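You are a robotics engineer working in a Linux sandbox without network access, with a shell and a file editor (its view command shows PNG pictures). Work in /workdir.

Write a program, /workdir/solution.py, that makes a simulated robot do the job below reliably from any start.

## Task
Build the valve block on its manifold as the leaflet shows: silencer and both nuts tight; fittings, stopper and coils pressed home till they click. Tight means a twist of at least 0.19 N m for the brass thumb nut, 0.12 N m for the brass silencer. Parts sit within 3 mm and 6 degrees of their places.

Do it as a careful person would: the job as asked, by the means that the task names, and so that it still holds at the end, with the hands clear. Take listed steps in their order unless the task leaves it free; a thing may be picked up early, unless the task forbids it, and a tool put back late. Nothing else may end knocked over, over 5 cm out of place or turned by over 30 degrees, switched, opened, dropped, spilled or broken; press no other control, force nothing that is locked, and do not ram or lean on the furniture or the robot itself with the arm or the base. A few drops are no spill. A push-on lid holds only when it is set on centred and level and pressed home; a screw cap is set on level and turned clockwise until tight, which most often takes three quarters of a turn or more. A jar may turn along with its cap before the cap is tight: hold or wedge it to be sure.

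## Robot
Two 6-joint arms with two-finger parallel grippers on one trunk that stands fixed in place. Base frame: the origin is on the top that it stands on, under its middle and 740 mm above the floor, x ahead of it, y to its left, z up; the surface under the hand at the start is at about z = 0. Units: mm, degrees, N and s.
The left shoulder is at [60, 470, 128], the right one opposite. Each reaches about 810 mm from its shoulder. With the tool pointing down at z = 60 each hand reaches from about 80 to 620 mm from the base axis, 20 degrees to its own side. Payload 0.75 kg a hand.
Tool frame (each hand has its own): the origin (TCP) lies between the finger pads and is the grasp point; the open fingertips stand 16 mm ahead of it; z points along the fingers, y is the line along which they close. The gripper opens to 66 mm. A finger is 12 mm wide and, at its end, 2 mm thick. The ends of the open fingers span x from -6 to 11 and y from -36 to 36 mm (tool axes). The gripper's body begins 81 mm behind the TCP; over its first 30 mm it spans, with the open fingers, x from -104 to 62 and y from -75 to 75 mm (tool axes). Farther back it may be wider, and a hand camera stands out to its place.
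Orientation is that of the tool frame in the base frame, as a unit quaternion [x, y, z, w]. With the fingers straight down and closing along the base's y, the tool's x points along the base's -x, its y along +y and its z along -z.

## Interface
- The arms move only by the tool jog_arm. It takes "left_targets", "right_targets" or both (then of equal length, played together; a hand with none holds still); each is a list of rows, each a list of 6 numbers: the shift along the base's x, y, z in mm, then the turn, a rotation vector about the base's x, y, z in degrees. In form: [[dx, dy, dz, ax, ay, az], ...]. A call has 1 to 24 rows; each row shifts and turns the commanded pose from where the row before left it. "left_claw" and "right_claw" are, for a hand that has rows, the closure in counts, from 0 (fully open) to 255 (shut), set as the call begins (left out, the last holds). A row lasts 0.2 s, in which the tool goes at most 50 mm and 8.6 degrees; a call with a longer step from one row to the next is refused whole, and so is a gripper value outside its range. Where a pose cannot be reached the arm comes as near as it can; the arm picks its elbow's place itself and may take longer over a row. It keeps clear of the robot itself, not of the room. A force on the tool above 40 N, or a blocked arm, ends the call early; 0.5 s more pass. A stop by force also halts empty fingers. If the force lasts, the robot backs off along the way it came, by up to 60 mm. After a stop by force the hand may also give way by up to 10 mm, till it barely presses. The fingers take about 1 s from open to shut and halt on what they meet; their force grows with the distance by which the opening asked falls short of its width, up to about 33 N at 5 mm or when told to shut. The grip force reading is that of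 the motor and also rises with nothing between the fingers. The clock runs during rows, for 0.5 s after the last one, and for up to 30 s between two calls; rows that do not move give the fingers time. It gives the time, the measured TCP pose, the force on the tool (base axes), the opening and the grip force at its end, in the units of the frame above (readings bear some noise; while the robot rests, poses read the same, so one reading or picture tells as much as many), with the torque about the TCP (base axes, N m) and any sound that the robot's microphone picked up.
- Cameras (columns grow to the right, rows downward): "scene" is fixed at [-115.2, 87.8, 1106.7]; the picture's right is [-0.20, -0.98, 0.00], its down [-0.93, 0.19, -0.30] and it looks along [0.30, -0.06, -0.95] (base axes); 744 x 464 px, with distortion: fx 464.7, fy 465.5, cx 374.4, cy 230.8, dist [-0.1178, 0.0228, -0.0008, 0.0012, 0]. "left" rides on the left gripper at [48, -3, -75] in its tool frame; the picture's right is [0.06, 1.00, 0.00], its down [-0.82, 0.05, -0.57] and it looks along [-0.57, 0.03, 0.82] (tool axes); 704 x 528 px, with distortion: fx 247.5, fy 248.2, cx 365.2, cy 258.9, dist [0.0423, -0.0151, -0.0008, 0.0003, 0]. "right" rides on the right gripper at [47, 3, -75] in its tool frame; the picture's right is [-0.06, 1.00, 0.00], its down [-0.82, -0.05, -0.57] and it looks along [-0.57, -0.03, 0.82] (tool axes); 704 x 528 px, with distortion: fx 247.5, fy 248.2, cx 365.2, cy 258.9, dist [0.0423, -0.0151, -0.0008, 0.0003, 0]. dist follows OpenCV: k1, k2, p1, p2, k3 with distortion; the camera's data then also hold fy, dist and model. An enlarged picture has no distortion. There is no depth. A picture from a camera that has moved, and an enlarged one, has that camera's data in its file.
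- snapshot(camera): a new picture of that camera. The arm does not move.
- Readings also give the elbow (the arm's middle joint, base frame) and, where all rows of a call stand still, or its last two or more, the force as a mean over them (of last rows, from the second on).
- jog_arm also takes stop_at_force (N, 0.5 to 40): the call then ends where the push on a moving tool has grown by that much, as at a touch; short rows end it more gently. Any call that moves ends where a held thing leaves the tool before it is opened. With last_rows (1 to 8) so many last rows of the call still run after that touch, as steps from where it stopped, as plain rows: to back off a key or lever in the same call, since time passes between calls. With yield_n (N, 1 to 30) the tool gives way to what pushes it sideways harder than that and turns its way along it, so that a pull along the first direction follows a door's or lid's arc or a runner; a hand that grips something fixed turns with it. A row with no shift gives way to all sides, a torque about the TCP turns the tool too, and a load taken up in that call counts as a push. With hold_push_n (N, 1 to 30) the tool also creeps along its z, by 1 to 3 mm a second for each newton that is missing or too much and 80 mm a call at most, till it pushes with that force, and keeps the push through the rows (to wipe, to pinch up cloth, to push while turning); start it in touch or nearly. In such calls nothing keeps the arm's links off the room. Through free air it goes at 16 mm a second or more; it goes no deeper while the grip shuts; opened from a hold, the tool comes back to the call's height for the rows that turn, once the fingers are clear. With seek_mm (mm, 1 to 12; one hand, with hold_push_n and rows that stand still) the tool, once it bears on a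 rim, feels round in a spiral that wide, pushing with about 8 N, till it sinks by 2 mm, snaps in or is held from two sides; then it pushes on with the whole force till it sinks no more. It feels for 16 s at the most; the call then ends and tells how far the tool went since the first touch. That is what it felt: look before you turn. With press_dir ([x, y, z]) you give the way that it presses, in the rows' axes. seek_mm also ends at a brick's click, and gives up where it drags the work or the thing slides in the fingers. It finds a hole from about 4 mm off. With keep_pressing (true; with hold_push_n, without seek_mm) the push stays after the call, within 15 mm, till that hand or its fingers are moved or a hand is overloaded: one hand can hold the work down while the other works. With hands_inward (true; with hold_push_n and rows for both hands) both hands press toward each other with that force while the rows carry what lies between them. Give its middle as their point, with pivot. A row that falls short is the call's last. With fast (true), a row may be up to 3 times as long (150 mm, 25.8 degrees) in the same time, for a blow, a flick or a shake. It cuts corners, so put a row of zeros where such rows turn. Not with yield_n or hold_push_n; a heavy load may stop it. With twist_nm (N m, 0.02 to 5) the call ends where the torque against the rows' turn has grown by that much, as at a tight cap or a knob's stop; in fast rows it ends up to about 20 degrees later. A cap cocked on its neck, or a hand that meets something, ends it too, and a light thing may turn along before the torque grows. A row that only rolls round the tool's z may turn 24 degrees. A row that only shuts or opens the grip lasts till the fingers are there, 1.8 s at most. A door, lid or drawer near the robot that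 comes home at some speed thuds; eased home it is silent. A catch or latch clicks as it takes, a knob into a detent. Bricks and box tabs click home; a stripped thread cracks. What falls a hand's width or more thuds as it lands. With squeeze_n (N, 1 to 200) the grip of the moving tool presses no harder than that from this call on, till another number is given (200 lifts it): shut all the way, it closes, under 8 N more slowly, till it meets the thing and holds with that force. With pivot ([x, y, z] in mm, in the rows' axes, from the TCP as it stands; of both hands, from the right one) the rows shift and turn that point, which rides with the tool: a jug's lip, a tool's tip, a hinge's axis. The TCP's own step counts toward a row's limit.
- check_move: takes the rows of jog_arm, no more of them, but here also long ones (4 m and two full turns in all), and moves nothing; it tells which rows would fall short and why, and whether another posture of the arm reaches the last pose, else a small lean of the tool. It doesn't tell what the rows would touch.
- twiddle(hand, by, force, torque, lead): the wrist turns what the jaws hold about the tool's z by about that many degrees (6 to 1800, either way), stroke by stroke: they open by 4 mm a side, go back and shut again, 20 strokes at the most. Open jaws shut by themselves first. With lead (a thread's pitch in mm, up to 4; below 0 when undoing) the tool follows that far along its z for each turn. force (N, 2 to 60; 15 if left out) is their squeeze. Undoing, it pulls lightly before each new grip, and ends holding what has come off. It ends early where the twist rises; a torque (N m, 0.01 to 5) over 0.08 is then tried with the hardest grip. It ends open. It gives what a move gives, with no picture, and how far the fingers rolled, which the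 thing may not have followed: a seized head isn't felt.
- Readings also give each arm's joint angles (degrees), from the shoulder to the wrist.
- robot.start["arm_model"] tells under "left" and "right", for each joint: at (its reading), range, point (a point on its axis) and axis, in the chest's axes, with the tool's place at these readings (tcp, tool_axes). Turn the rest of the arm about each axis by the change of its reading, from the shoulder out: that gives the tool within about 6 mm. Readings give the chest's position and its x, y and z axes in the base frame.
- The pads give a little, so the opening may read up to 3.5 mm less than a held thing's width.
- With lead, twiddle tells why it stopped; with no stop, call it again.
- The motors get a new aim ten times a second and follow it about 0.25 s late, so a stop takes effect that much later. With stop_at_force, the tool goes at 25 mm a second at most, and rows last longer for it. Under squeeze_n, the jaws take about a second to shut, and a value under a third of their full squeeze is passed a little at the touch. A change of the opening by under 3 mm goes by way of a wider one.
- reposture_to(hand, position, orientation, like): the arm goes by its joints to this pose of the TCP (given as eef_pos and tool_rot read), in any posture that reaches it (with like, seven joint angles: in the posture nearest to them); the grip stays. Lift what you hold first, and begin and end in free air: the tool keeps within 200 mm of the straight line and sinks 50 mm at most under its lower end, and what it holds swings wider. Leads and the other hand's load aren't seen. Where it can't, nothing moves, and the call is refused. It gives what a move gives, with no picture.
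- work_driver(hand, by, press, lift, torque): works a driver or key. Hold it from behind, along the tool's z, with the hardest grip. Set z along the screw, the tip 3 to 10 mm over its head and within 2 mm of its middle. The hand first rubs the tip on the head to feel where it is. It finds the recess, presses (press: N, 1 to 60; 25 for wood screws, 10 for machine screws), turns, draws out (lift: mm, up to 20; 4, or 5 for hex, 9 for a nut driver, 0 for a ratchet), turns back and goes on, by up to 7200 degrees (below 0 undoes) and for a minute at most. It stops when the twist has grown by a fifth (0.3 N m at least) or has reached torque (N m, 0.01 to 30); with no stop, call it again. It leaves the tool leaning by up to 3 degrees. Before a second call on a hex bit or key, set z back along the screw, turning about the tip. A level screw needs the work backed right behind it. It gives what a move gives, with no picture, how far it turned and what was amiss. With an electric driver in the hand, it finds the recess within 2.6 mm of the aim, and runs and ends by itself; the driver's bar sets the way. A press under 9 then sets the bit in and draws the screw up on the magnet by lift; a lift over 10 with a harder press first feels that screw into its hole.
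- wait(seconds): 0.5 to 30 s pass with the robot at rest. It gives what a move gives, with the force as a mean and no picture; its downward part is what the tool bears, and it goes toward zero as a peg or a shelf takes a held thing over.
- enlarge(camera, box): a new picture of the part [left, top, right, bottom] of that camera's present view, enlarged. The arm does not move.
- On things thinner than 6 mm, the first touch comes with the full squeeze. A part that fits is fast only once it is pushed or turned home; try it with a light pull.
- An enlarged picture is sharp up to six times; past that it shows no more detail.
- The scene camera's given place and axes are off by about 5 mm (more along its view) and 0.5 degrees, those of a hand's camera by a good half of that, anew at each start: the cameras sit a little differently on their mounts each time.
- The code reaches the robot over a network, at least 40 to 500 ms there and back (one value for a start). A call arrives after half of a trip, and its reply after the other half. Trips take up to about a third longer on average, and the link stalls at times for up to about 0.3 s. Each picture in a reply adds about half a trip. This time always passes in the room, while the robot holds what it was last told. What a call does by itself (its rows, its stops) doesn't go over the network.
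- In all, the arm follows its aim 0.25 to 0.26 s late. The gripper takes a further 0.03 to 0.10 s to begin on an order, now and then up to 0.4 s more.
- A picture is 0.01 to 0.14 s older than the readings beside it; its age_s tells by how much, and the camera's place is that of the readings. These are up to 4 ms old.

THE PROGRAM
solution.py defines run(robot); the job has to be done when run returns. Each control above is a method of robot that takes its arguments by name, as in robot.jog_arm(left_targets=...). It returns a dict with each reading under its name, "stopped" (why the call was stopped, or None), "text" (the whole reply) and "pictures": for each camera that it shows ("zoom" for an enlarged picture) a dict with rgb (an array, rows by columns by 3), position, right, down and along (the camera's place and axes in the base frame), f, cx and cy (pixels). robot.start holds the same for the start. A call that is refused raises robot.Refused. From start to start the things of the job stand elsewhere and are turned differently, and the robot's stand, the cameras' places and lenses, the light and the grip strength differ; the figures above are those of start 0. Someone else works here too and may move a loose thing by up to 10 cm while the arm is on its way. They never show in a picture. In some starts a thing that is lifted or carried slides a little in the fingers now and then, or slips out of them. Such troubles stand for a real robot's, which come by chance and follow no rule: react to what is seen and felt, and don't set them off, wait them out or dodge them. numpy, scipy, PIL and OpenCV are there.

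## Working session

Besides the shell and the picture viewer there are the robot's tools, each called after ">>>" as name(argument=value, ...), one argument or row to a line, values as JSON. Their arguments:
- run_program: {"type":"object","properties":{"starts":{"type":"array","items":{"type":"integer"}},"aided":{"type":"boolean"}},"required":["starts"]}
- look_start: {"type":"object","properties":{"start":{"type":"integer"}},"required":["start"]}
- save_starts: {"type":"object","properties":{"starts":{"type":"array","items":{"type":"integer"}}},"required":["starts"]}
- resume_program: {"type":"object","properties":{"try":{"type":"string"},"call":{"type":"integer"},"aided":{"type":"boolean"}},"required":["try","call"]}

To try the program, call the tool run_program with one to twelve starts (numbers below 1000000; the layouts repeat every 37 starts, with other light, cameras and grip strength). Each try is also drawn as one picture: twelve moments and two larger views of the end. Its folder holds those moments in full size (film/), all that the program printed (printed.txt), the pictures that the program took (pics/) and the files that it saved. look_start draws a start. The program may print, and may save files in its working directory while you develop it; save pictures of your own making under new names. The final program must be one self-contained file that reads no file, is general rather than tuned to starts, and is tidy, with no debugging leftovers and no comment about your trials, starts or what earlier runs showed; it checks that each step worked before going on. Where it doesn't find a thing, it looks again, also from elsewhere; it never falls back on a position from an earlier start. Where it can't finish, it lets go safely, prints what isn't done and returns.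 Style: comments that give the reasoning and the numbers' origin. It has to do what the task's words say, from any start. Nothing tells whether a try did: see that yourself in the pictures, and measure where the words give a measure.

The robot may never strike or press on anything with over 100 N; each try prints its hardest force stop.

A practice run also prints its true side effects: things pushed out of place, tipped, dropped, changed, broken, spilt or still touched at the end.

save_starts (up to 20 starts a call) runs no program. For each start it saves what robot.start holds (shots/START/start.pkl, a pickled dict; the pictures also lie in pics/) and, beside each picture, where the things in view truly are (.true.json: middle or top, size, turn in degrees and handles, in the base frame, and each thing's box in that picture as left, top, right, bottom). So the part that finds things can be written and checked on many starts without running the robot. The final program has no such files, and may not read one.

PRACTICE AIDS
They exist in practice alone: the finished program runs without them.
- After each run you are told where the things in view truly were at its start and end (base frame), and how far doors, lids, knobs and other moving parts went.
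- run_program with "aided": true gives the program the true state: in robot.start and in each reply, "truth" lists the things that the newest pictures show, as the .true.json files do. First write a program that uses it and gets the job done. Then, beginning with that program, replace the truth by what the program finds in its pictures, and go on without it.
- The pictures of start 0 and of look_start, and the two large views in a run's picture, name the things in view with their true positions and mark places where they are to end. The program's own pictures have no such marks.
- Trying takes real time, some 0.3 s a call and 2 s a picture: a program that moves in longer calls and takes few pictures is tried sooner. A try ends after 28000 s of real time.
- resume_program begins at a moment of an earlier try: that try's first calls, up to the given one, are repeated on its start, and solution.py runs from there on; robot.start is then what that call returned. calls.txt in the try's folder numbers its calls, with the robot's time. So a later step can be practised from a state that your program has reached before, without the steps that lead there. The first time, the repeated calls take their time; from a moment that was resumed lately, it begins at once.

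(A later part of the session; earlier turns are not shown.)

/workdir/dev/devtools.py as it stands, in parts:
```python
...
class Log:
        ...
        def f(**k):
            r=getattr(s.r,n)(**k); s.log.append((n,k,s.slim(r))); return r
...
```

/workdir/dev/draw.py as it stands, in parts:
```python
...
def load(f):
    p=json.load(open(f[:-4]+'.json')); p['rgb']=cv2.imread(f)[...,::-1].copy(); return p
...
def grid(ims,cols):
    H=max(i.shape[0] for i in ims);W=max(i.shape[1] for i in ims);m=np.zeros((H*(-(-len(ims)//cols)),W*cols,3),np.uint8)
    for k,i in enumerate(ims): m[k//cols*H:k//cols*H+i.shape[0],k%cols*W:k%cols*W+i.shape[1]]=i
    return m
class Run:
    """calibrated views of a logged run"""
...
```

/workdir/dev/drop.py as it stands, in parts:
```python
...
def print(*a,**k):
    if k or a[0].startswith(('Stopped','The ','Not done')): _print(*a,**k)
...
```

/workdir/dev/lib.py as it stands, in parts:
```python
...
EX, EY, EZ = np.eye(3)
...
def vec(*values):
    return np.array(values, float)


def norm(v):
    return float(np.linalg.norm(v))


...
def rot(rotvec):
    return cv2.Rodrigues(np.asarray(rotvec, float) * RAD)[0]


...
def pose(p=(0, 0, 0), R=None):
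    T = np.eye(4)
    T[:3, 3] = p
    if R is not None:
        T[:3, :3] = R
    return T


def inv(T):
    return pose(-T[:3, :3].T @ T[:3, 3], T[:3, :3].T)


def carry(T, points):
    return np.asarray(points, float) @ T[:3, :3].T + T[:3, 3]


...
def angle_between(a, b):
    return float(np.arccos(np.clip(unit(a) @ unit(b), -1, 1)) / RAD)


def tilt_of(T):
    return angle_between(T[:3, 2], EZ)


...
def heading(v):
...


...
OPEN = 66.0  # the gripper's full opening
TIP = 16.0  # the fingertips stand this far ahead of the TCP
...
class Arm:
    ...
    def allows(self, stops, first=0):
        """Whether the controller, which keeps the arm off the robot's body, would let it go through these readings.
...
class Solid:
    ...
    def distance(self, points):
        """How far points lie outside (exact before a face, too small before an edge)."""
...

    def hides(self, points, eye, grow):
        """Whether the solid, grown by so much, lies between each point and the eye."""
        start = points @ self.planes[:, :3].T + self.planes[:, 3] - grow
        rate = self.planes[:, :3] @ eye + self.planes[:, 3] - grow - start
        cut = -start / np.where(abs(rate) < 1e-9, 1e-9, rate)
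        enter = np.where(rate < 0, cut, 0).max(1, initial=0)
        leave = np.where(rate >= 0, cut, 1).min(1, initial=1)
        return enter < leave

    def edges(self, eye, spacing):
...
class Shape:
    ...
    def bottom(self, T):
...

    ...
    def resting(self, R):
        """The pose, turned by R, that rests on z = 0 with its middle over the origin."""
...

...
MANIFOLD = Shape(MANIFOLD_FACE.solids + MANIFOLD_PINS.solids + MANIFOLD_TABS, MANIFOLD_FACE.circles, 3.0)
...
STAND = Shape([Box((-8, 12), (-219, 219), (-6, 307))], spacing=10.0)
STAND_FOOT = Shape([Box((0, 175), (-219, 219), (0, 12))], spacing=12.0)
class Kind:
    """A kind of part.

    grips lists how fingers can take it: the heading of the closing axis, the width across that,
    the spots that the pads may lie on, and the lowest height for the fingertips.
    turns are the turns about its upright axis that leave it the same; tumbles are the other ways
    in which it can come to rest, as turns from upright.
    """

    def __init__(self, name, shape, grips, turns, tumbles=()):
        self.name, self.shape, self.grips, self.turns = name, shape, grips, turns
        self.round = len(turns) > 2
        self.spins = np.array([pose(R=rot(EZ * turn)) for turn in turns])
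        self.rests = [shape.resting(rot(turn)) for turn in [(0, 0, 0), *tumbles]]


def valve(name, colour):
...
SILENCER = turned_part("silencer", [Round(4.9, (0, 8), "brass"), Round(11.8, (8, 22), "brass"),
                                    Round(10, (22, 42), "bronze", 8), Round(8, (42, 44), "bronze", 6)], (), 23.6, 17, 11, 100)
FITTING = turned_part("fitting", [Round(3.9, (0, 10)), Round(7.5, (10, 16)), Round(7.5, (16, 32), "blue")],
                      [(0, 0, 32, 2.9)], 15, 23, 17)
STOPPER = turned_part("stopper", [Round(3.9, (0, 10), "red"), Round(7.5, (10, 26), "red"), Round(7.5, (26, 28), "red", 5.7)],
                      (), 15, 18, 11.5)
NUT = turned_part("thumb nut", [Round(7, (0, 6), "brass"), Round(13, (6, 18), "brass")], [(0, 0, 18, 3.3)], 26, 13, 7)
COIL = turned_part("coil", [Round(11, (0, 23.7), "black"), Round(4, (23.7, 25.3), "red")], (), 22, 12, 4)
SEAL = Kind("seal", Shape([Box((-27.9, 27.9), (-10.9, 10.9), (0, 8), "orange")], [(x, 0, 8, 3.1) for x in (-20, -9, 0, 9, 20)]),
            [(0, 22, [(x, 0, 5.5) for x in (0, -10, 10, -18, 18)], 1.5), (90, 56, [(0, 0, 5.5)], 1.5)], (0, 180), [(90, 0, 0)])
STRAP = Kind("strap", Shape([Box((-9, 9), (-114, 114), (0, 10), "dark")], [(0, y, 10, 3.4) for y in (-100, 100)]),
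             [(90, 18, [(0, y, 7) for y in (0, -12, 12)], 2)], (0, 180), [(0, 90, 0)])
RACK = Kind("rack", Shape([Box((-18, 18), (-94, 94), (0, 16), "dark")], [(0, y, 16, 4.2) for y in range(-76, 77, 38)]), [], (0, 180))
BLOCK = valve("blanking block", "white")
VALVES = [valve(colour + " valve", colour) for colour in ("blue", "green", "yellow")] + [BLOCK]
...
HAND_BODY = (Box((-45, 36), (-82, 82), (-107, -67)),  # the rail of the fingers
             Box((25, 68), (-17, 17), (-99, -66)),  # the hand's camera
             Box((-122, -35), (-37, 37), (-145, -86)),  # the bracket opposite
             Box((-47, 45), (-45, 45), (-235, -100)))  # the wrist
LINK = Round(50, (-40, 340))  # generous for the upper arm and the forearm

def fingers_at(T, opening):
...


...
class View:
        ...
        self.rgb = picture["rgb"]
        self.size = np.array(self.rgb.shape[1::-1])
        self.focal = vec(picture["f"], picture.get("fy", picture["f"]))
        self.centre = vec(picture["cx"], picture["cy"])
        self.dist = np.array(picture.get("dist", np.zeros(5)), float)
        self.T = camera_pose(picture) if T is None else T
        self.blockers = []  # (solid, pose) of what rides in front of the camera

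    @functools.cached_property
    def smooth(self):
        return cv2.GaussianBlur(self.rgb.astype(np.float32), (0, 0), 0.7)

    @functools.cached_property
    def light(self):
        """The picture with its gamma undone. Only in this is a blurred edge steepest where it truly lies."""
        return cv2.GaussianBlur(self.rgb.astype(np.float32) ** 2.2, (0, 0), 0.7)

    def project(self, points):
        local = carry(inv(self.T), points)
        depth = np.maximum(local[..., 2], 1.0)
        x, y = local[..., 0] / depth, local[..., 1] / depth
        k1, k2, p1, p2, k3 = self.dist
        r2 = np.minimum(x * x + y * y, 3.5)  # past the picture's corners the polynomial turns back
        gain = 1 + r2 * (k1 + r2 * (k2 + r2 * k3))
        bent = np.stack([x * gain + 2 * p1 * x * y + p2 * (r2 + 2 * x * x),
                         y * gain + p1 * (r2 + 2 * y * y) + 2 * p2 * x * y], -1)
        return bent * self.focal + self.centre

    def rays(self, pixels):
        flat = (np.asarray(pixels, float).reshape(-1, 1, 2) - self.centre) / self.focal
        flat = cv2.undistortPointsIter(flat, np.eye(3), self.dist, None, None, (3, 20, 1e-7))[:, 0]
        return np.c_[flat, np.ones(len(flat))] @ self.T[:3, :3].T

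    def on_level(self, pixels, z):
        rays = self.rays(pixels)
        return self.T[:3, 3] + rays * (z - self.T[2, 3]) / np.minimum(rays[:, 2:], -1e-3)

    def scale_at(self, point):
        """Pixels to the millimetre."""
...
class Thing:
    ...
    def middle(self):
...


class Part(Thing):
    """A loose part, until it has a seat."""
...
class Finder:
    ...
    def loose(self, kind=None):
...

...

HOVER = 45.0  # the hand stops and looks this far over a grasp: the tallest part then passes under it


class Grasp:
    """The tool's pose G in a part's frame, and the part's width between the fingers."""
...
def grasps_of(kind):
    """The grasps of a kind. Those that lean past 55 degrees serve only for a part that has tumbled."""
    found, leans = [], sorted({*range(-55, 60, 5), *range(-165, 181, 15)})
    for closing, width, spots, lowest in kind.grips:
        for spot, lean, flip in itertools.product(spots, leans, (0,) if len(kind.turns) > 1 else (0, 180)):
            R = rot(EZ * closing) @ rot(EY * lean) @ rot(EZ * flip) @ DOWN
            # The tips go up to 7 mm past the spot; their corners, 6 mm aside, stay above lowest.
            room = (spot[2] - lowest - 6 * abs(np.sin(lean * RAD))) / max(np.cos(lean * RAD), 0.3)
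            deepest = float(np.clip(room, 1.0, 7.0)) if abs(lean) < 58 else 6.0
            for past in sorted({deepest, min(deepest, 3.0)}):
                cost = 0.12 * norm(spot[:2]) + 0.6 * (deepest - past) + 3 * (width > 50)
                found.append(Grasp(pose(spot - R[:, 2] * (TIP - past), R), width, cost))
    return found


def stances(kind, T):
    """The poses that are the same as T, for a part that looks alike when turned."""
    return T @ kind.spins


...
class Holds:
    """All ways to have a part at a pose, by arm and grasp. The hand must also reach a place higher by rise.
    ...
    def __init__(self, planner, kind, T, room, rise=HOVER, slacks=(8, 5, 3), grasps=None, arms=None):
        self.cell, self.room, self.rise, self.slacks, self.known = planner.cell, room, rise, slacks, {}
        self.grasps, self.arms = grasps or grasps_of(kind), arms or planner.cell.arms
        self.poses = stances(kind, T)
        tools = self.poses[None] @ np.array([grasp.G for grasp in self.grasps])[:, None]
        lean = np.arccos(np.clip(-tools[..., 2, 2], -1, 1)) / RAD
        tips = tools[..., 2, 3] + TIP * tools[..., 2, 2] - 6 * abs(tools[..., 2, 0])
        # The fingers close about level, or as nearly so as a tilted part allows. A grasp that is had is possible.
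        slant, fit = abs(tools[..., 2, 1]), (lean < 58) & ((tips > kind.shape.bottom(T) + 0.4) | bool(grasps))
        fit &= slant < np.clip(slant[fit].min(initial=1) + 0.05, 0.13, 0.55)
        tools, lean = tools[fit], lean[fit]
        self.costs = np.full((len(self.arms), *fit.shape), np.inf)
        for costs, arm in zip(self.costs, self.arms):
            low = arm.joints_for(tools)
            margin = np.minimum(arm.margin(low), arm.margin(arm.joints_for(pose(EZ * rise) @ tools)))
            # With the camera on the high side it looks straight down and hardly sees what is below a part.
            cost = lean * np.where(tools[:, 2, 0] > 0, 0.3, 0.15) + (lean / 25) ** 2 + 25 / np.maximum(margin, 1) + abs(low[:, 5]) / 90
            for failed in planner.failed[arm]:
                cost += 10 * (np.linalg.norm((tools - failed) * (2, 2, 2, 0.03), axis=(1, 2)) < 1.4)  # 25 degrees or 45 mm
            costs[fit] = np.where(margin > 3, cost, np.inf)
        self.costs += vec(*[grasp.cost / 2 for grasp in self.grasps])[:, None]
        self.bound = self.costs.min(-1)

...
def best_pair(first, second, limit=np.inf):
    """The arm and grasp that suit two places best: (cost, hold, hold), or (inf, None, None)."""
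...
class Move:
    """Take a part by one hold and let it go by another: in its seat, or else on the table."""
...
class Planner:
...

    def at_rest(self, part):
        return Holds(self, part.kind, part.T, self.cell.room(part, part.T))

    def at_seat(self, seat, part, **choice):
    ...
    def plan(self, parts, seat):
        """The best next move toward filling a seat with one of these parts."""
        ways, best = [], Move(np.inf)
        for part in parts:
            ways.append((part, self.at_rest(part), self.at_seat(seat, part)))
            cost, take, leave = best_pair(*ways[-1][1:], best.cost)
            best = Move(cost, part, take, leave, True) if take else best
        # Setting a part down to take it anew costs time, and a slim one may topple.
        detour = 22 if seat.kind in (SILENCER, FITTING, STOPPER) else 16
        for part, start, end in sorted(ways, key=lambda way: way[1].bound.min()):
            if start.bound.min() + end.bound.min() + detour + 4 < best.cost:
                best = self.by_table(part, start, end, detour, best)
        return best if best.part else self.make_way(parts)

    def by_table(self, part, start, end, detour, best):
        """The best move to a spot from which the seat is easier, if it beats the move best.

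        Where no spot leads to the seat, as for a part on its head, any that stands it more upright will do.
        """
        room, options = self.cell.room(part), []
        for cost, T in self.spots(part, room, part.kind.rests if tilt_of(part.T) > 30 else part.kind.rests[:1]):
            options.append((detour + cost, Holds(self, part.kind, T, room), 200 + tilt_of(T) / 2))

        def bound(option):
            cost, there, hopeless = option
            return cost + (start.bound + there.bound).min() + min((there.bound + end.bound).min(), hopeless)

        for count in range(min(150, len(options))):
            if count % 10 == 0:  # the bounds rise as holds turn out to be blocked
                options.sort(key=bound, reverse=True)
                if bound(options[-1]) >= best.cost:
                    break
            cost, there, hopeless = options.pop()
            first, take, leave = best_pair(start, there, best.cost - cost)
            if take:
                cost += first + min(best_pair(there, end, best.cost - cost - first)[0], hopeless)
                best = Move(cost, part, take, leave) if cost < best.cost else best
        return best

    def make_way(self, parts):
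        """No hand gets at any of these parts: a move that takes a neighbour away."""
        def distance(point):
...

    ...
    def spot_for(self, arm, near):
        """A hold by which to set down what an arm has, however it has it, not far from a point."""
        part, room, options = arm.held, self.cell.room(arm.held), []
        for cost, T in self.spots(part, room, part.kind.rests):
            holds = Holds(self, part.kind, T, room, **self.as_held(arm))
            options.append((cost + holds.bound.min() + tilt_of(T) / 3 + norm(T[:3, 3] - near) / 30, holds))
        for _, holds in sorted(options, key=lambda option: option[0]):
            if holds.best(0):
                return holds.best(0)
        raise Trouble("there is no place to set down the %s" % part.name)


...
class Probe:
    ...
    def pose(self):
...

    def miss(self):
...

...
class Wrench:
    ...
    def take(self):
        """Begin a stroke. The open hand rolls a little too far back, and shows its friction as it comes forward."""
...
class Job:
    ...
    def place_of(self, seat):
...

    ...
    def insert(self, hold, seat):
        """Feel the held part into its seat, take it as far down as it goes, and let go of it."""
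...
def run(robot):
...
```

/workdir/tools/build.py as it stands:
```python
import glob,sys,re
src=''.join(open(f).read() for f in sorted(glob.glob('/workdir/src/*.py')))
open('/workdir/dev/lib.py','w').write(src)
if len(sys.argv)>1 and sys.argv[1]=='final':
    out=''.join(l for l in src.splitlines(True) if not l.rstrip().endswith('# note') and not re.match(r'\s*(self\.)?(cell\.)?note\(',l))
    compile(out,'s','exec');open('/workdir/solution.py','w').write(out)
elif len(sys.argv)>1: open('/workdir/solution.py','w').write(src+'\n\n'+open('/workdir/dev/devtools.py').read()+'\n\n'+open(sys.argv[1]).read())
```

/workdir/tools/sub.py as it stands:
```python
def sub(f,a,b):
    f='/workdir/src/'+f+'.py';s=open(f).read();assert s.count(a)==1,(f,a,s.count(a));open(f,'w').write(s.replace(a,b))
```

```bash
cd /workdir/dev && cat > off.py <<'E'
# a Job from a saved state, with no robot
from draw import *
import time
class Fake:
    Refused=RuntimeError
    def __init__(s,start): s.start=start
    def check_move(s,**k): return {'text':'fine'}
def offline(run,call=None,before=None):
    R=Run(run);calls=sorted(int(f.split('_')[-1][:-4]) for f in glob.glob(R.d+'state_*.pkl'))
    if call is None: call=calls[before]
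    else: call=max(c for c in calls if c<=call)
    st=pickle.load(open(R.d+'state_%d.pkl'%call,'rb'));job=Job(Fake(R.start));c=job.cell
    for a in c.arms: a.offset,a.mount=st['arms'][a.hand]
    kinds={k.name:k for k in job.finder.stock};fixed={'manifold':MANIFOLD,'leaflet':STAND,"leaflet's foot":STAND_FOOT}
    for n,T in st['things']:
        if n in kinds: c.things.append(Part(kinds[n],T))
        elif n in fixed: c.things.append(Thing(n,fixed[n],T))
        if n=='manifold': c.manifold=c.things[-1]
    for s in job.seats:
        for p in job.finder.loose(s.kind):
            if norm(p.T[:3,3]-job.place_of(s)[:3,3])<8 and not s.part: p.seat,s.part=s,p;s.done=s.fast=True
    return R,job
E
cat > tumble.py <<'E'
# tumble.py n seed [kind]: planner alone, on parts that lie in odd rests
from off import *
import sys
rng=np.random.default_rng(int(sys.argv[2]));runs=[d.split('/')[-1] for d in sorted(glob.glob('/workdir/runs/029*')) if '42' not in d]
for it in range(int(sys.argv[1])):
    k=int(rng.choice([0,1,4,5,9,10,12,13,14,16,18]));run=runs[rng.integers(len(runs))]
    if len(sys.argv)>3: k=int(rng.choice(list(map(int,sys.argv[3].split(',')))))
    R,job=offline(run,before=k);seat=job.seats[k];kind=seat.kind;c=job.cell
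    for p in job.finder.loose(kind): c.things.remove(p)
    r=int(rng.integers(1,len(kind.rests)));cloud=cKDTree(np.vstack([carry(t.T,t.shape.skin) for t in c.things]))
    while True:
        T=pose((rng.uniform(100,500),rng.uniform(-400,400),0),rot(EZ*rng.uniform(0,360)))@kind.rests[r]
        if cloud.query(carry(T,kind.shape.skin))[0].min()>3 and c.manifold.shape.solids[0].distance(carry(inv(c.manifold.T),T[:3,3]))>5: break
    part=Part(kind,T);c.things.append(part);out='%s %s rest %d t%.0f (%.0f %.0f):'%(run[4:],seat.name,r,tilt_of(T),*part.middle()[:2]);t0=time.process_time()
    for step in range(6):
        try: m=job.planner.plan([part],seat)
        except Trouble as t: out+=' FAIL '+str(t);break
        lean=lambda h:angle_between(h.tool[:3,2],-EZ)
        out+=' [%s%s %.0f>%.0f c%.0f %s]'%('' if m.part is part else 'other ',m.take.arm.hand[0],lean(m.take),lean(m.leave),m.cost,'HOME' if m.home else 't%.0f'%tilt_of(m.leave.T))
        if m.home: break
        m.part.T=m.leave.T if m.part.kind is not STRAP or tilt_of(m.leave.T)>70 else pose(m.leave.T[:3,3]*(1,1,0),rot(EZ*(heading(m.leave.T[:3,1])-90)))
    else: out+=' FAIL loop'
    print(out,'%.0fs'%(time.process_time()-t0),flush=True)
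E
(timeout 500 python3 tumble.py 25 1 > /tmp/t1.txt 2>&1 &) ; timeout 500 python3 tumble.py 25 2 > /tmp/t2.txt 2>&1; sleep 20; cat /tmp/t1.txt /tmp/t2.txt | sort -k2,2 -k4,5 | cut -c1-190
```

```text
start32 blanking block rest 1 t90 (181 -173): [r 40>50 c80 HOME] 2s
start32 blanking block rest 2 t90 (205 -63): [l 45>45 c65 t0] [r 0>0 c6 HOME] 3s
start39 blanking block rest 2 t90 (125 113): [r 50>40 c53 t0] [r 0>0 c5 HOME] 3s
start39 blanking block rest 2 t90 (159 -232): [r 35>55 c52 t0] [r 0>0 c5 HOME] 2s
start22 blanking block rest 3 t180 (105 -163): [r 45>45 c110 t90] [r 35>55 c53 t0] [l 0>0 c6 HOME] 4s
start34 blue valve rest 1 t90 (299 154): [l 35>55 c58 t0] [l 0>0 c5 HOME] 3s
start12 blue valve rest 2 t90 (475 200): FAIL no hand can get at the blue valve 3s
start39 blue valve rest 4 t90 (303 372): [l 35>55 c51 t0] [l 0>0 c5 HOME] 2s
start35 blue valve rest 5 t157 (288 155): [r 52>15 c107 t90] [r 50>40 c53 t0] [r 0>0 c6 HOME] 5s
start12 coil 1 rest 1 t90 (227 153): [l 40>50 c51 t0] [l 0>0 c4 HOME] 3s
start22 coil 1 rest 1 t90 (426 -326): [r 50>40 c53 t0] [l 0>0 c3 HOME] 1s
start35 coil 1 rest 1 t90 (175 -123): [r 50>40 c50 t0] [r 0>0 c3 HOME] 2s
start39 coil 3 rest 1 t90 (431 -73): [r 0>0 c85 t90] [r 50>40 c49 t0] [r 0>0 c2 HOME] 4s
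start1 coil 3 rest 2 t180 (430 37): FAIL no hand can get at the coil 2s
start32 coil 3 rest 2 t180 (324 171): FAIL no hand can get at the coil 2s
start34 coil 3 rest 2 t180 (126 -252): FAIL no hand can get at the coil 2s
start36 coil 1 rest 2 t180 (186 -319): FAIL no hand can get at the coil 2s
start39 coil 1 rest 2 t180 (485 -280): FAIL no hand can get at the coil 1s
start4 coil 1 rest 2 t180 (179 397): FAIL no hand can get at the coil 1s
start22 fitting 1 rest 1 t90 (151 -99): [l 0>0 c89 t90] [l 35>55 c54 t0] [l 0>0 c1 HOME] 3s
start36 fitting 1 rest 1 t90 (485 -352): [r 0>0 c90 t90] [r 50>40 c56 t0] [r 0>0 c1 HOME] 3s
start32 fitting 1 rest 2 t180 (353 248): [other l 10>10 c10 t0] [other l 20>20 c13 t0] [other l 0>0 c2 t0] FAIL no hand can get at the fitting 6s
start35 fitting 1 rest 2 t180 (117 -163): [other r 0>0 c3 t0] [other r 0>0 c1 t0] [other r 0>0 c2 t0] FAIL no hand can get at the fitting 6s
start39 green valve rest 1 t90 (198 215): [l 35>55 c53 t0] [l 0>0 c3 HOME] 2s
start36 green valve rest 2 t90 (467 -368): [r 0>0 c77 t90] [r 55>35 c50 t0] [r 0>0 c2 HOME] 4s
start30 green valve rest 3 t90 (306 -307): [r 35>55 c52 t0] [r 0>0 c3 HOME] 2s
start35 green valve rest 3 t90 (459 268): [l 35>55 c53 t0] [r 0>0 c2 HOME] 2s
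start33 green valve rest 4 t90 (158 359): [l 35>55 c50 t0] [l 0>0 c3 HOME] 2s
start12 green valve rest 5 t157 (358 -75): [r 37>30 c101 t90] [r 55>35 c50 t0] [r 0>0 c3 HOME] 4s
start32 green valve rest 5 t157 (342 374): [l 52>15 c283 t90] [r 35>55 c53 t0] [r 0>0 c3 HOME] 5s
start35 green valve rest 5 t157 (337 213): [l 22>45 c97 t90] [r 55>35 c49 t0] [r 0>0 c2 HOME] 5s
start32 left nut rest 1 t90 (181 -190): [r 50>40 c49 t0] [l 0>0 c2 HOME] 1s
start12 left nut rest 2 t180 (461 294): [l 0>0 c311 t180] [l 0>0 c311 t180] [l 0>0 c311 t180] [l 0>0 c311 t180] [l 0>0 c311 t180] [l 0>0 c311 t180] FAIL loop 6s
start22 left nut rest 2 t180 (325 -280): [r 0>0 c311 t180] [l 0>0 c310 t180] [l 0>0 c310 t180] [l 0>0 c310 t180] [l 0>0 c310 t180] [l 0>0 c310 t180] FAIL loop 7s
start36 left nut rest 2 t180 (421 -247): [r 0>0 c310 t180] [r 0>0 c310 t180] [r 0>0 c310 t180] [r 0>0 c310 t180] [r 0>0 c310 t180] [r 0>0 c310 t180] FAIL loop 6s
start22 seal 1 rest 1 t90 (145 -384): [r 30>30 c302 t90] [l 0>0 c268 t90] [l 50>40 c74 t0] [l 5>5 c13 HOME] 5s
start36 seal 1 rest 1 t90 (175 -356): FAIL no hand can get at the seal 1s
start39 seal 1 rest 1 t90 (369 335): [other l 0>0 c3 t0] [other l 25>25 c15 t0] [l 50>40 c67 t0] [l 5>5 c13 HOME] 5s
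start30 silencer rest 1 t100 (492 369): [l 50>50 c88 HOME] 1s
start1 silencer rest 2 t180 (221 -37): [r 45>35 c133 t100] [r 50>50 c84 HOME] 5s
start32 silencer rest 2 t180 (252 180): [l 45>35 c134 t100] [l 50>50 c84 HOME] 5s
start33 silencer rest 2 t180 (391 -108): [l 45>35 c134 t100] [l 50>50 c85 HOME] 4s
start35 stopper rest 1 t90 (213 -228): [r 0>0 c95 t90] [l 35>55 c58 t0] [r 0>0 c5 HOME] 3s
start1 stopper rest 2 t180 (346 -331): [other r 0>0 c2 t0] FAIL no hand can get at the stopper 3s
start22 stopper rest 2 t180 (210 -394): [other r 0>0 c2 t0] FAIL no hand can get at the stopper 3s
start34 stopper rest 2 t180 (436 8): [other l 5>5 c6 t0] [other r 5>5 c4 t0] FAIL no hand can get at the stopper 5s
start36 stopper rest 2 t180 (445 -49): [other r 25>25 c19 t0] FAIL no hand can get at the stopper 3s
start4 stopper rest 2 t180 (159 256): [other l 10>10 c9 t0] [other l 5>5 c8 t0] FAIL no hand can get at the stopper 4s
start35 strap rest 1 t90 (269 107): FAIL no hand can get at the strap 0s
start39 strap rest 1 t90 (125 260): FAIL no hand can get at the strap 0s
```

```bash
cat > /tmp/e2.py <<'E'
import sys;sys.path.insert(0,'/workdir/tools')
from sub import sub
sub('c_shapes','''        start = points @ self.planes[:, :3].T + self.planes[:, 3] - grow
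        rate = self.planes[:, :3] @ eye + self.planes[:, 3] - grow - start
        cut = -start / np.where(abs(rate) < 1e-9, 1e-9, rate)
        enter = np.where(rate < 0, cut, 0).max(1, initial=0)
        leave = np.where(rate >= 0, cut, 1).min(1, initial=1)
        return enter < leave
''','''        return np.less(*self.crossing(points, eye, grow))
''')
sub('c_shapes','''    def hides(self, points, eye, grow):
''','''    def crossing(self, points, ends, grow=0.0):
        """The shares of the ways from points to ends at which they enter the solid and leave it; reversed for a miss."""
        start = points @ self.planes[:, :3].T + self.planes[:, 3] - grow
        rate = ends @ self.planes[:, :3].T + self.planes[:, 3] - grow - start
        rate = np.where(abs(rate) < 1e-9, 1e-9, rate)
        cut = -start / rate
        return np.where(rate < 0, cut, 0).max(1, initial=0), np.where(rate > 0, cut, 1).min(1, initial=1)

    def hides(self, points, eye, grow):
''')
sub('c_shapes','''    in which it can come to rest, as turns from upright.
    """

    def __init__(self, name, shape, grips, turns, tumbles=()):
''','''    in which it can come to rest, as turns from upright; tipped are turns from which it falls upright.
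    """

    def __init__(self, name, shape, grips, turns, tumbles=(), tipped=()):
''')
sub('c_shapes','''for turn in [(0, 0, 0), *tumbles]]
''','''for turn in [(0, 0, 0), *tumbles]]
        self.tipped = [shape.resting(rot(turn)) for turn in tipped]
''')
sub('c_shapes','''(0, 180), [(0, 90, 0)])
''','''(0, 180), [(0, 90, 0)], [(0, 50, 0)])  # it topples at 61 degrees
''')
sub('c_shapes','''LINK = Round''','''HAND_CORNERS = np.vstack([box.corners for box in HAND_BODY])
LINK = Round''')
sub('g_plan','''    found, leans = [], sorted({*range(-55, 60, 5), *range(-165, 181, 15)})
''','''    found, leans = [], sorted({*range(-55, 60, 5), *range(-170, 181, 10)})
''')
sub('g_plan','''def stances(kind, T):
''','''@functools.cache
def spare_grasps(kind):
    """For a part that has fallen awkwardly: all grasps along its own axes, with the tips 4 mm past a spot in a grid."""
    shape, found = kind.shape, []
    half = np.minimum(np.ptp(shape.corners, axis=0) / 2 - 3, 27)
    for frame in (np.eye(3), rot(EZ * 90), rot(EX * 90)):  # its y is the closing axis
        closing, lines = frame[:, 1], [np.linspace(-size, size, 1 + 2 * round(size / 9)) if size > 5 else [0] for size in abs(frame.T @ half)]
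        spots = shape.middle + np.array(list(itertools.product(lines[0], [0], lines[2]))) @ frame.T
        enter, leave = np.stack([solid.crossing(spots - 150 * closing, spots + 150 * closing) for solid in shape.solids], -1) * 300 - 150
        for spot, low, high in zip(spots, np.where(enter < leave, enter, 999).min(1), np.where(enter < leave, leave, -999).max(1)):
            for lean, flip in itertools.product(range(0, 360, 10), (0, 180)) if 6 < high - low < OPEN - 6 else ():
                R = frame @ rot(EY * lean) @ rot(EZ * flip)
                G = pose(spot + closing * (low + high) / 2 - R[:, 2] * (TIP - 4), R)
                skin = carry(inv(G), shape.skin)
                depth = TIP - skin[abs(skin[:, 0]) < 7, 2].min()
                # The pads must meet the part where it is widest, and near their tips.
                if depth < 22 and all(solid.distance(carry(inv(T), shape.skin)).min() > 0 for solid, T in fingers_at(G, high - low + 0.8)):
                    found.append(Grasp(G, high - low, 0.3 * norm(spot - shape.middle) + 20 * (high - low < 9)))
    return found


def stances(kind, T):
''')
sub('g_plan','''        tips = tools[..., 2, 3] + TIP * tools[..., 2, 2] - 6 * abs(tools[..., 2, 0])
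        # The fingers close about level, or as nearly so as a tilted part allows. A grasp that is had is possible.
        slant, fit = abs(tools[..., 2, 1]), (lean < 58) & ((tips > kind.shape.bottom(T) + 0.4) | bool(grasps))
        fit &= slant < np.clip(slant[fit].min(initial=1) + 0.05, 0.13, 0.55)
        tools, lean = tools[fit], lean[fit]
''','''        slant, widths = abs(tools[..., 2, 1]), vec(*[grasp.width for grasp in self.grasps])[:, None]
        tips = tools[..., 2, 3] + TIP * tools[..., 2, 2] - 6 * abs(tools[..., 2, 0]) - slant * widths / 2
        fit = (lean < 58) & ((tips > kind.shape.bottom(T) + 0.4) | (len(self.grasps) == 1))  # a grasp that is had is possible
        # The fingers close about level, or as nearly so as a tilted part allows; and the hand stays off the table.
        fit &= slant < np.clip(np.where(fit, slant, 1).min(1, keepdims=True) + 0.05, 0.13, 0.67)
        fit[fit] = (tools[fit, 2, :3] @ HAND_CORNERS.T).min(1) + tools[fit, 2, 3] > 1.5
        tools, lean, slant = tools[fit], lean[fit], slant[fit]
''')
sub('g_plan','''(lean / 25) ** 2 + 25 / np.maximum(margin, 1) + abs(low[:, 5]) / 90
''','''(lean / 25) ** 2 + 30 * slant ** 2
            cost += 25 / np.maximum(margin, 1) + abs(low[:, 5]) / 90
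''')
sub('g_plan','''    def at_rest(self, part):
        return Holds(self, part.kind, part.T, self.cell.room(part, part.T))
''','''    def at_rest(self, part, grasps=None):
        return Holds(self, part.kind, part.T, self.cell.room(part, part.T), grasps=grasps)
''')
sub('g_plan','''        return best if best.part else self.make_way(parts)
''','''        for part, _, end in ways:
            if best.cost > ROUNDABOUT:
                best = self.by_table(part, self.at_rest(part, spare_grasps(part.kind)), end, detour + 20, best)
        return best if best.part else self.make_way(parts)
''')
sub('g_plan','''        Where no spot leads to the seat, as for a part on its head, any that stands it more upright will do.
        """
        room, options = self.cell.room(part), []
        for cost, T in self.spots(part, room, part.kind.rests if tilt_of(part.T) > 30 else part.kind.rests[:1]):
            options.append((detour + cost, Holds(self, part.kind, T, room), 200 + tilt_of(T) / 2))

        def bound(option):
            cost, there, hopeless = option
            return cost + (start.bound + there.bound).min() + min((there.bound + end.bound).min(), hopeless)

        for count in range(min(150, len(options))):
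            if count % 10 == 0:  # the bounds rise as holds turn out to be blocked
                options.sort(key=bound, reverse=True)
                if bound(options[-1]) >= best.cost:
                    break
            cost, there, hopeless = options.pop()
            first, take, leave = best_pair(start, there, best.cost - cost)
            if take:
                cost += first + min(best_pair(there, end, best.cost - cost - first)[0], hopeless)
                best = Move(cost, part, take, leave) if cost < best.cost else best
        return best
''','''        Where no spot leads to the seat, as for a part on its head, any will do that stands it more
        upright, or at least gives a hand room to lean the way that would right it.
        """
        kind, room, options = part.kind, self.cell.room(part), []
        leans = vec(*[grasp.lean for grasp in end.grasps])
        for cost, T in self.spots(part, room, kind.rests + kind.tipped if tilt_of(part.T) > 30 else kind.rests[:1]):
            onward = Holds(self, kind, T, room)
            there = onward if start.grasps is end.grasps else Holds(self, kind, T, room, grasps=start.grasps)
            righting = onward.bound[:, leans < tilt_of(T) - 35].min(initial=60) if tilt_of(T) > 60 else 0
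            options.append((detour + cost, there, onward, ROUNDABOUT + tilt_of(T) + righting))

        def bound(option):
            cost, there, onward, roundabout = option
            return cost + (start.bound + there.bound).min() + min((onward.bound + end.bound).min(), roundabout)

        for count in range(len(options)):
            if count % 10 == 0:  # the bounds rise as holds turn out to be blocked
                options.sort(key=bound, reverse=True)
                if bound(options[-1]) >= best.cost or count > 150 and best.part:
                    break
            cost, there, onward, roundabout = options.pop()
            first, take, leave = best_pair(start, there, best.cost - cost)
            if take:
                cost += first + min(best_pair(onward, end, best.cost - cost - first)[0], roundabout)
                best = Move(cost, part, take, leave) if cost < best.cost else best
        return best
''')
sub('g_plan','''passes under it

''','''passes under it
ROUNDABOUT = 200.0  # the cost of a move after which the seat is still more than one move away

''')
sub('g_plan','''        for cost, T in self.spots(part, room, part.kind.rests):
            holds''','''        for cost, T in self.spots(part, room, part.kind.rests + part.kind.tipped):
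            holds''')
E
python3 /tmp/e2.py && cd /workdir && python3 tools/build.py && cd dev && python3 - <<'E'
from lib import *
import time
for k in (SILENCER,FITTING,STOPPER,NUT,COIL,SEAL,STRAP,VALVES[0],BLOCK):
    t=time.time();g=spare_grasps(k);print(k.name,len(grasps_of(k)),len(g),collections.Counter(round(x.width) for x in g),'%.1fs'%(time.time()-t))
E
(timeout 550 python3 tumble.py 25 1 > /tmp/t1.txt 2>&1 &) ; timeout 550 python3 tumble.py 25 2 > /tmp/t2.txt 2>&1; sleep 15; cat /tmp/t1.txt /tmp/t2.txt | sort -k2,2 -k4,5 | cut -c1-190
```

```text
silencer 88 288 Counter({23: 108, 44: 72, 16: 44, 10: 40, 18: 24}) 0.1s
fitting 88 228 Counter({15: 108, 32: 72, 8: 48}) 0.0s
stopper 92 380 Counter({15: 260, 28: 72, 8: 48}) 0.1s
thumb nut 88 385 Counter({26: 288, 18: 72, 14: 25}) 0.1s
coil 96 420 Counter({22: 344, 25: 72, 24: 4}) 0.1s
seal 468 1320 Counter({8: 768, 22: 364, 56: 188}) 0.2s
strap 246 1040 Counter({10: 732, 18: 308}) 0.3s
blue valve 768 1721 Counter({22: 630, 28: 568, 56: 368, 9: 105, 46: 50}) 0.5s
blanking block 384 1936 Counter({28: 768, 22: 728, 56: 440}) 0.5s
start32 blanking block rest 1 t90 (181 -173): [r 40>50 c80 HOME] 2s
start32 blanking block rest 2 t90 (205 -63): [l 45>45 c65 t0] [r 0>0 c6 HOME] 2s
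start39 blanking block rest 2 t90 (125 113): [r 50>40 c53 t0] [r 0>0 c5 HOME] 2s
start39 blanking block rest 2 t90 (159 -232): [r 35>55 c52 t0] [r 0>0 c5 HOME] 2s
start22 blanking block rest 3 t180 (105 -163): [r 40>50 c112 t90] [r 35>55 c52 t0] [l 0>0 c6 HOME] 4s
start34 blue valve rest 1 t90 (299 154): [l 35>55 c58 t0] [l 0>0 c5 HOME] 3s
start12 blue valve rest 2 t90 (475 200): [l 30>30 c120 t90] [r 35>55 c53 t0] [l 0>0 c5 HOME] 10s
start39 blue valve rest 4 t90 (303 372): [l 35>55 c51 t0] [l 0>0 c5 HOME] 2s
start35 blue valve rest 5 t157 (288 155): [r 47>20 c107 t90] [r 50>40 c53 t0] [r 0>0 c6 HOME] 5s
start12 coil 1 rest 1 t90 (227 153): [l 40>50 c51 t0] [l 0>0 c4 HOME] 2s
start22 coil 1 rest 1 t90 (426 -326): [r 50>40 c53 t0] [l 0>0 c3 HOME] 1s
start35 coil 1 rest 1 t90 (175 -123): [r 50>40 c50 t0] [r 0>0 c3 HOME] 1s
start39 coil 3 rest 1 t90 (431 -73): [r 0>0 c85 t90] [r 50>40 c49 t0] [r 0>0 c2 HOME] 3s
start1 coil 3 rest 2 t180 (430 37): [l 40>50 c113 t90] [r 50>40 c50 t0] [r 0>0 c2 HOME] 3s
start32 coil 3 rest 2 t180 (324 171): [l 40>50 c112 t90] [l 40>50 c49 t0] [r 0>0 c2 HOME] 3s
start34 coil 3 rest 2 t180 (126 -252): [r 50>40 c113 t90] [r 50>40 c49 t0] [r 0>0 c2 HOME] 3s
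start36 coil 1 rest 2 t180 (186 -319): [r 40>50 c112 t90] [r 40>50 c50 t0] [r 0>0 c4 HOME] 3s
start39 coil 1 rest 2 t180 (485 -280): [r 40>50 c112 t90] [l 40>50 c50 t0] [l 0>0 c4 HOME] 3s
start4 coil 1 rest 2 t180 (179 397): [l 40>50 c112 t90] [r 50>40 c51 t0] [r 0>0 c4 HOME] 3s
start22 fitting 1 rest 1 t90 (151 -99): [l 0>0 c89 t90] [l 35>55 c54 t0] [l 0>0 c1 HOME] 3s
start36 fitting 1 rest 1 t90 (485 -352): [r 0>0 c89 t90] [r 50>40 c55 t0] [r 0>0 c1 HOME] 2s
start32 fitting 1 rest 2 t180 (353 248): [l 40>50 c118 t90] [l 35>55 c54 t0] [l 0>0 c1 HOME] 3s
start35 fitting 1 rest 2 t180 (117 -163): [r 40>50 c119 t90] [l 35>55 c55 t0] [r 0>0 c2 HOME] 2s
start39 green valve rest 1 t90 (198 215): [l 35>55 c53 t0] [l 0>0 c3 HOME] 2s
start36 green valve rest 2 t90 (467 -368): [r 0>0 c77 t90] [r 55>35 c50 t0] [r 0>0 c2 HOME] 5s
start30 green valve rest 3 t90 (306 -307): [r 35>55 c52 t0] [r 0>0 c3 HOME] 2s
start35 green valve rest 3 t90 (459 268): [l 35>55 c53 t0] [r 0>0 c2 HOME] 3s
start33 green valve rest 4 t90 (158 359): [l 35>55 c50 t0] [l 0>0 c3 HOME] 3s
start12 green valve rest 5 t157 (358 -75): [r 27>40 c101 t90] [r 55>35 c50 t0] [r 0>0 c3 HOME] 5s
start32 green valve rest 5 t157 (342 374): [l 54>40 c129 t90] [l 50>40 c54 t0] [r 0>0 c3 HOME] 5s
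start35 green valve rest 5 t157 (337 213): [l 17>50 c96 t90] [r 55>35 c49 t0] [r 0>0 c2 HOME] 5s
start32 left nut rest 1 t90 (181 -190): [r 50>40 c49 t0] [l 0>0 c2 HOME] 1s
start12 left nut rest 2 t180 (461 294): [l 50>40 c129 t90] [l 40>50 c48 t0] [l 0>0 c1 HOME] 7s
start22 left nut rest 2 t180 (325 -280): [r 40>50 c130 t90] [l 50>40 c48 t0] [l 0>0 c1 HOME] 7s
start36 left nut rest 2 t180 (421 -247): [r 50>40 c130 t90] [r 50>40 c50 t0] [l 0>0 c2 HOME] 7s
start22 seal 1 rest 1 t90 (145 -384): [r 20>20 c353 t90] [l 50>40 c65 t0] [l 5>5 c13 HOME] 7s
start36 seal 1 rest 1 t90 (175 -356): [r 0>0 c323 t90] [r 0>0 c322 t90] [r 0>0 c322 t90] [r 0>0 c322 t90] [r 0>0 c322 t90] [r 0>0 c322 t90] FAIL loop 24s
start39 seal 1 rest 1 t90 (369 335): [l 0>0 c324 t90] [l 50>40 c68 t0] [l 5>5 c13 HOME] 7s
start30 silencer rest 1 t100 (492 369): [l 50>50 c88 HOME] 1s
start1 silencer rest 2 t180 (221 -37): [r 50>30 c132 t100] [r 50>50 c84 HOME] 3s
start32 silencer rest 2 t180 (252 180): [l 50>30 c133 t100] [l 50>50 c84 HOME] 3s
start33 silencer rest 2 t180 (391 -108): [l 50>30 c134 t100] [l 50>50 c85 HOME] 3s
start35 stopper rest 1 t90 (213 -228): [r 0>0 c95 t90] [l 35>55 c58 t0] [r 0>0 c5 HOME] 2s
start1 stopper rest 2 t180 (346 -331): [r 40>50 c125 t90] [r 35>55 c57 t0] [r 0>0 c5 HOME] 3s
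start22 stopper rest 2 t180 (210 -394): [r 40>50 c126 t90] [l 35>55 c58 t0] [l 0>0 c5 HOME] 3s
start34 stopper rest 2 t180 (436 8): [r 40>50 c132 t90] [l 35>55 c58 t0] [r 0>0 c5 HOME] 3s
start36 stopper rest 2 t180 (445 -49): [r 50>40 c160 t90] [r 50>40 c59 t0] [r 0>0 c5 HOME] 7s
start4 stopper rest 2 t180 (159 256): [l 40>50 c125 t90] [r 50>40 c59 t0] [r 0>0 c5 HOME] 3s
start35 strap rest 1 t90 (269 107): [l 0>40 c311 t50] [r 0>0 c4 HOME] 3s
start39 strap rest 1 t90 (125 260): [l 0>40 c311 t50] [r 0>0 c4 HOME] 4s
```

```bash
cd /workdir; ls; wc -l src/*
```

```text
bak
dev
pics
runs
shots
solution.py
src
start0
tools
   118 src/a_geometry.py
   261 src/b_arm.py
   226 src/c_shapes.py
   261 src/d_vision.py
   295 src/e_cell.py
   393 src/f_find.py
   286 src/g_plan.py
   211 src/h_feel.py
   428 src/i_job.py
  2479 total
```

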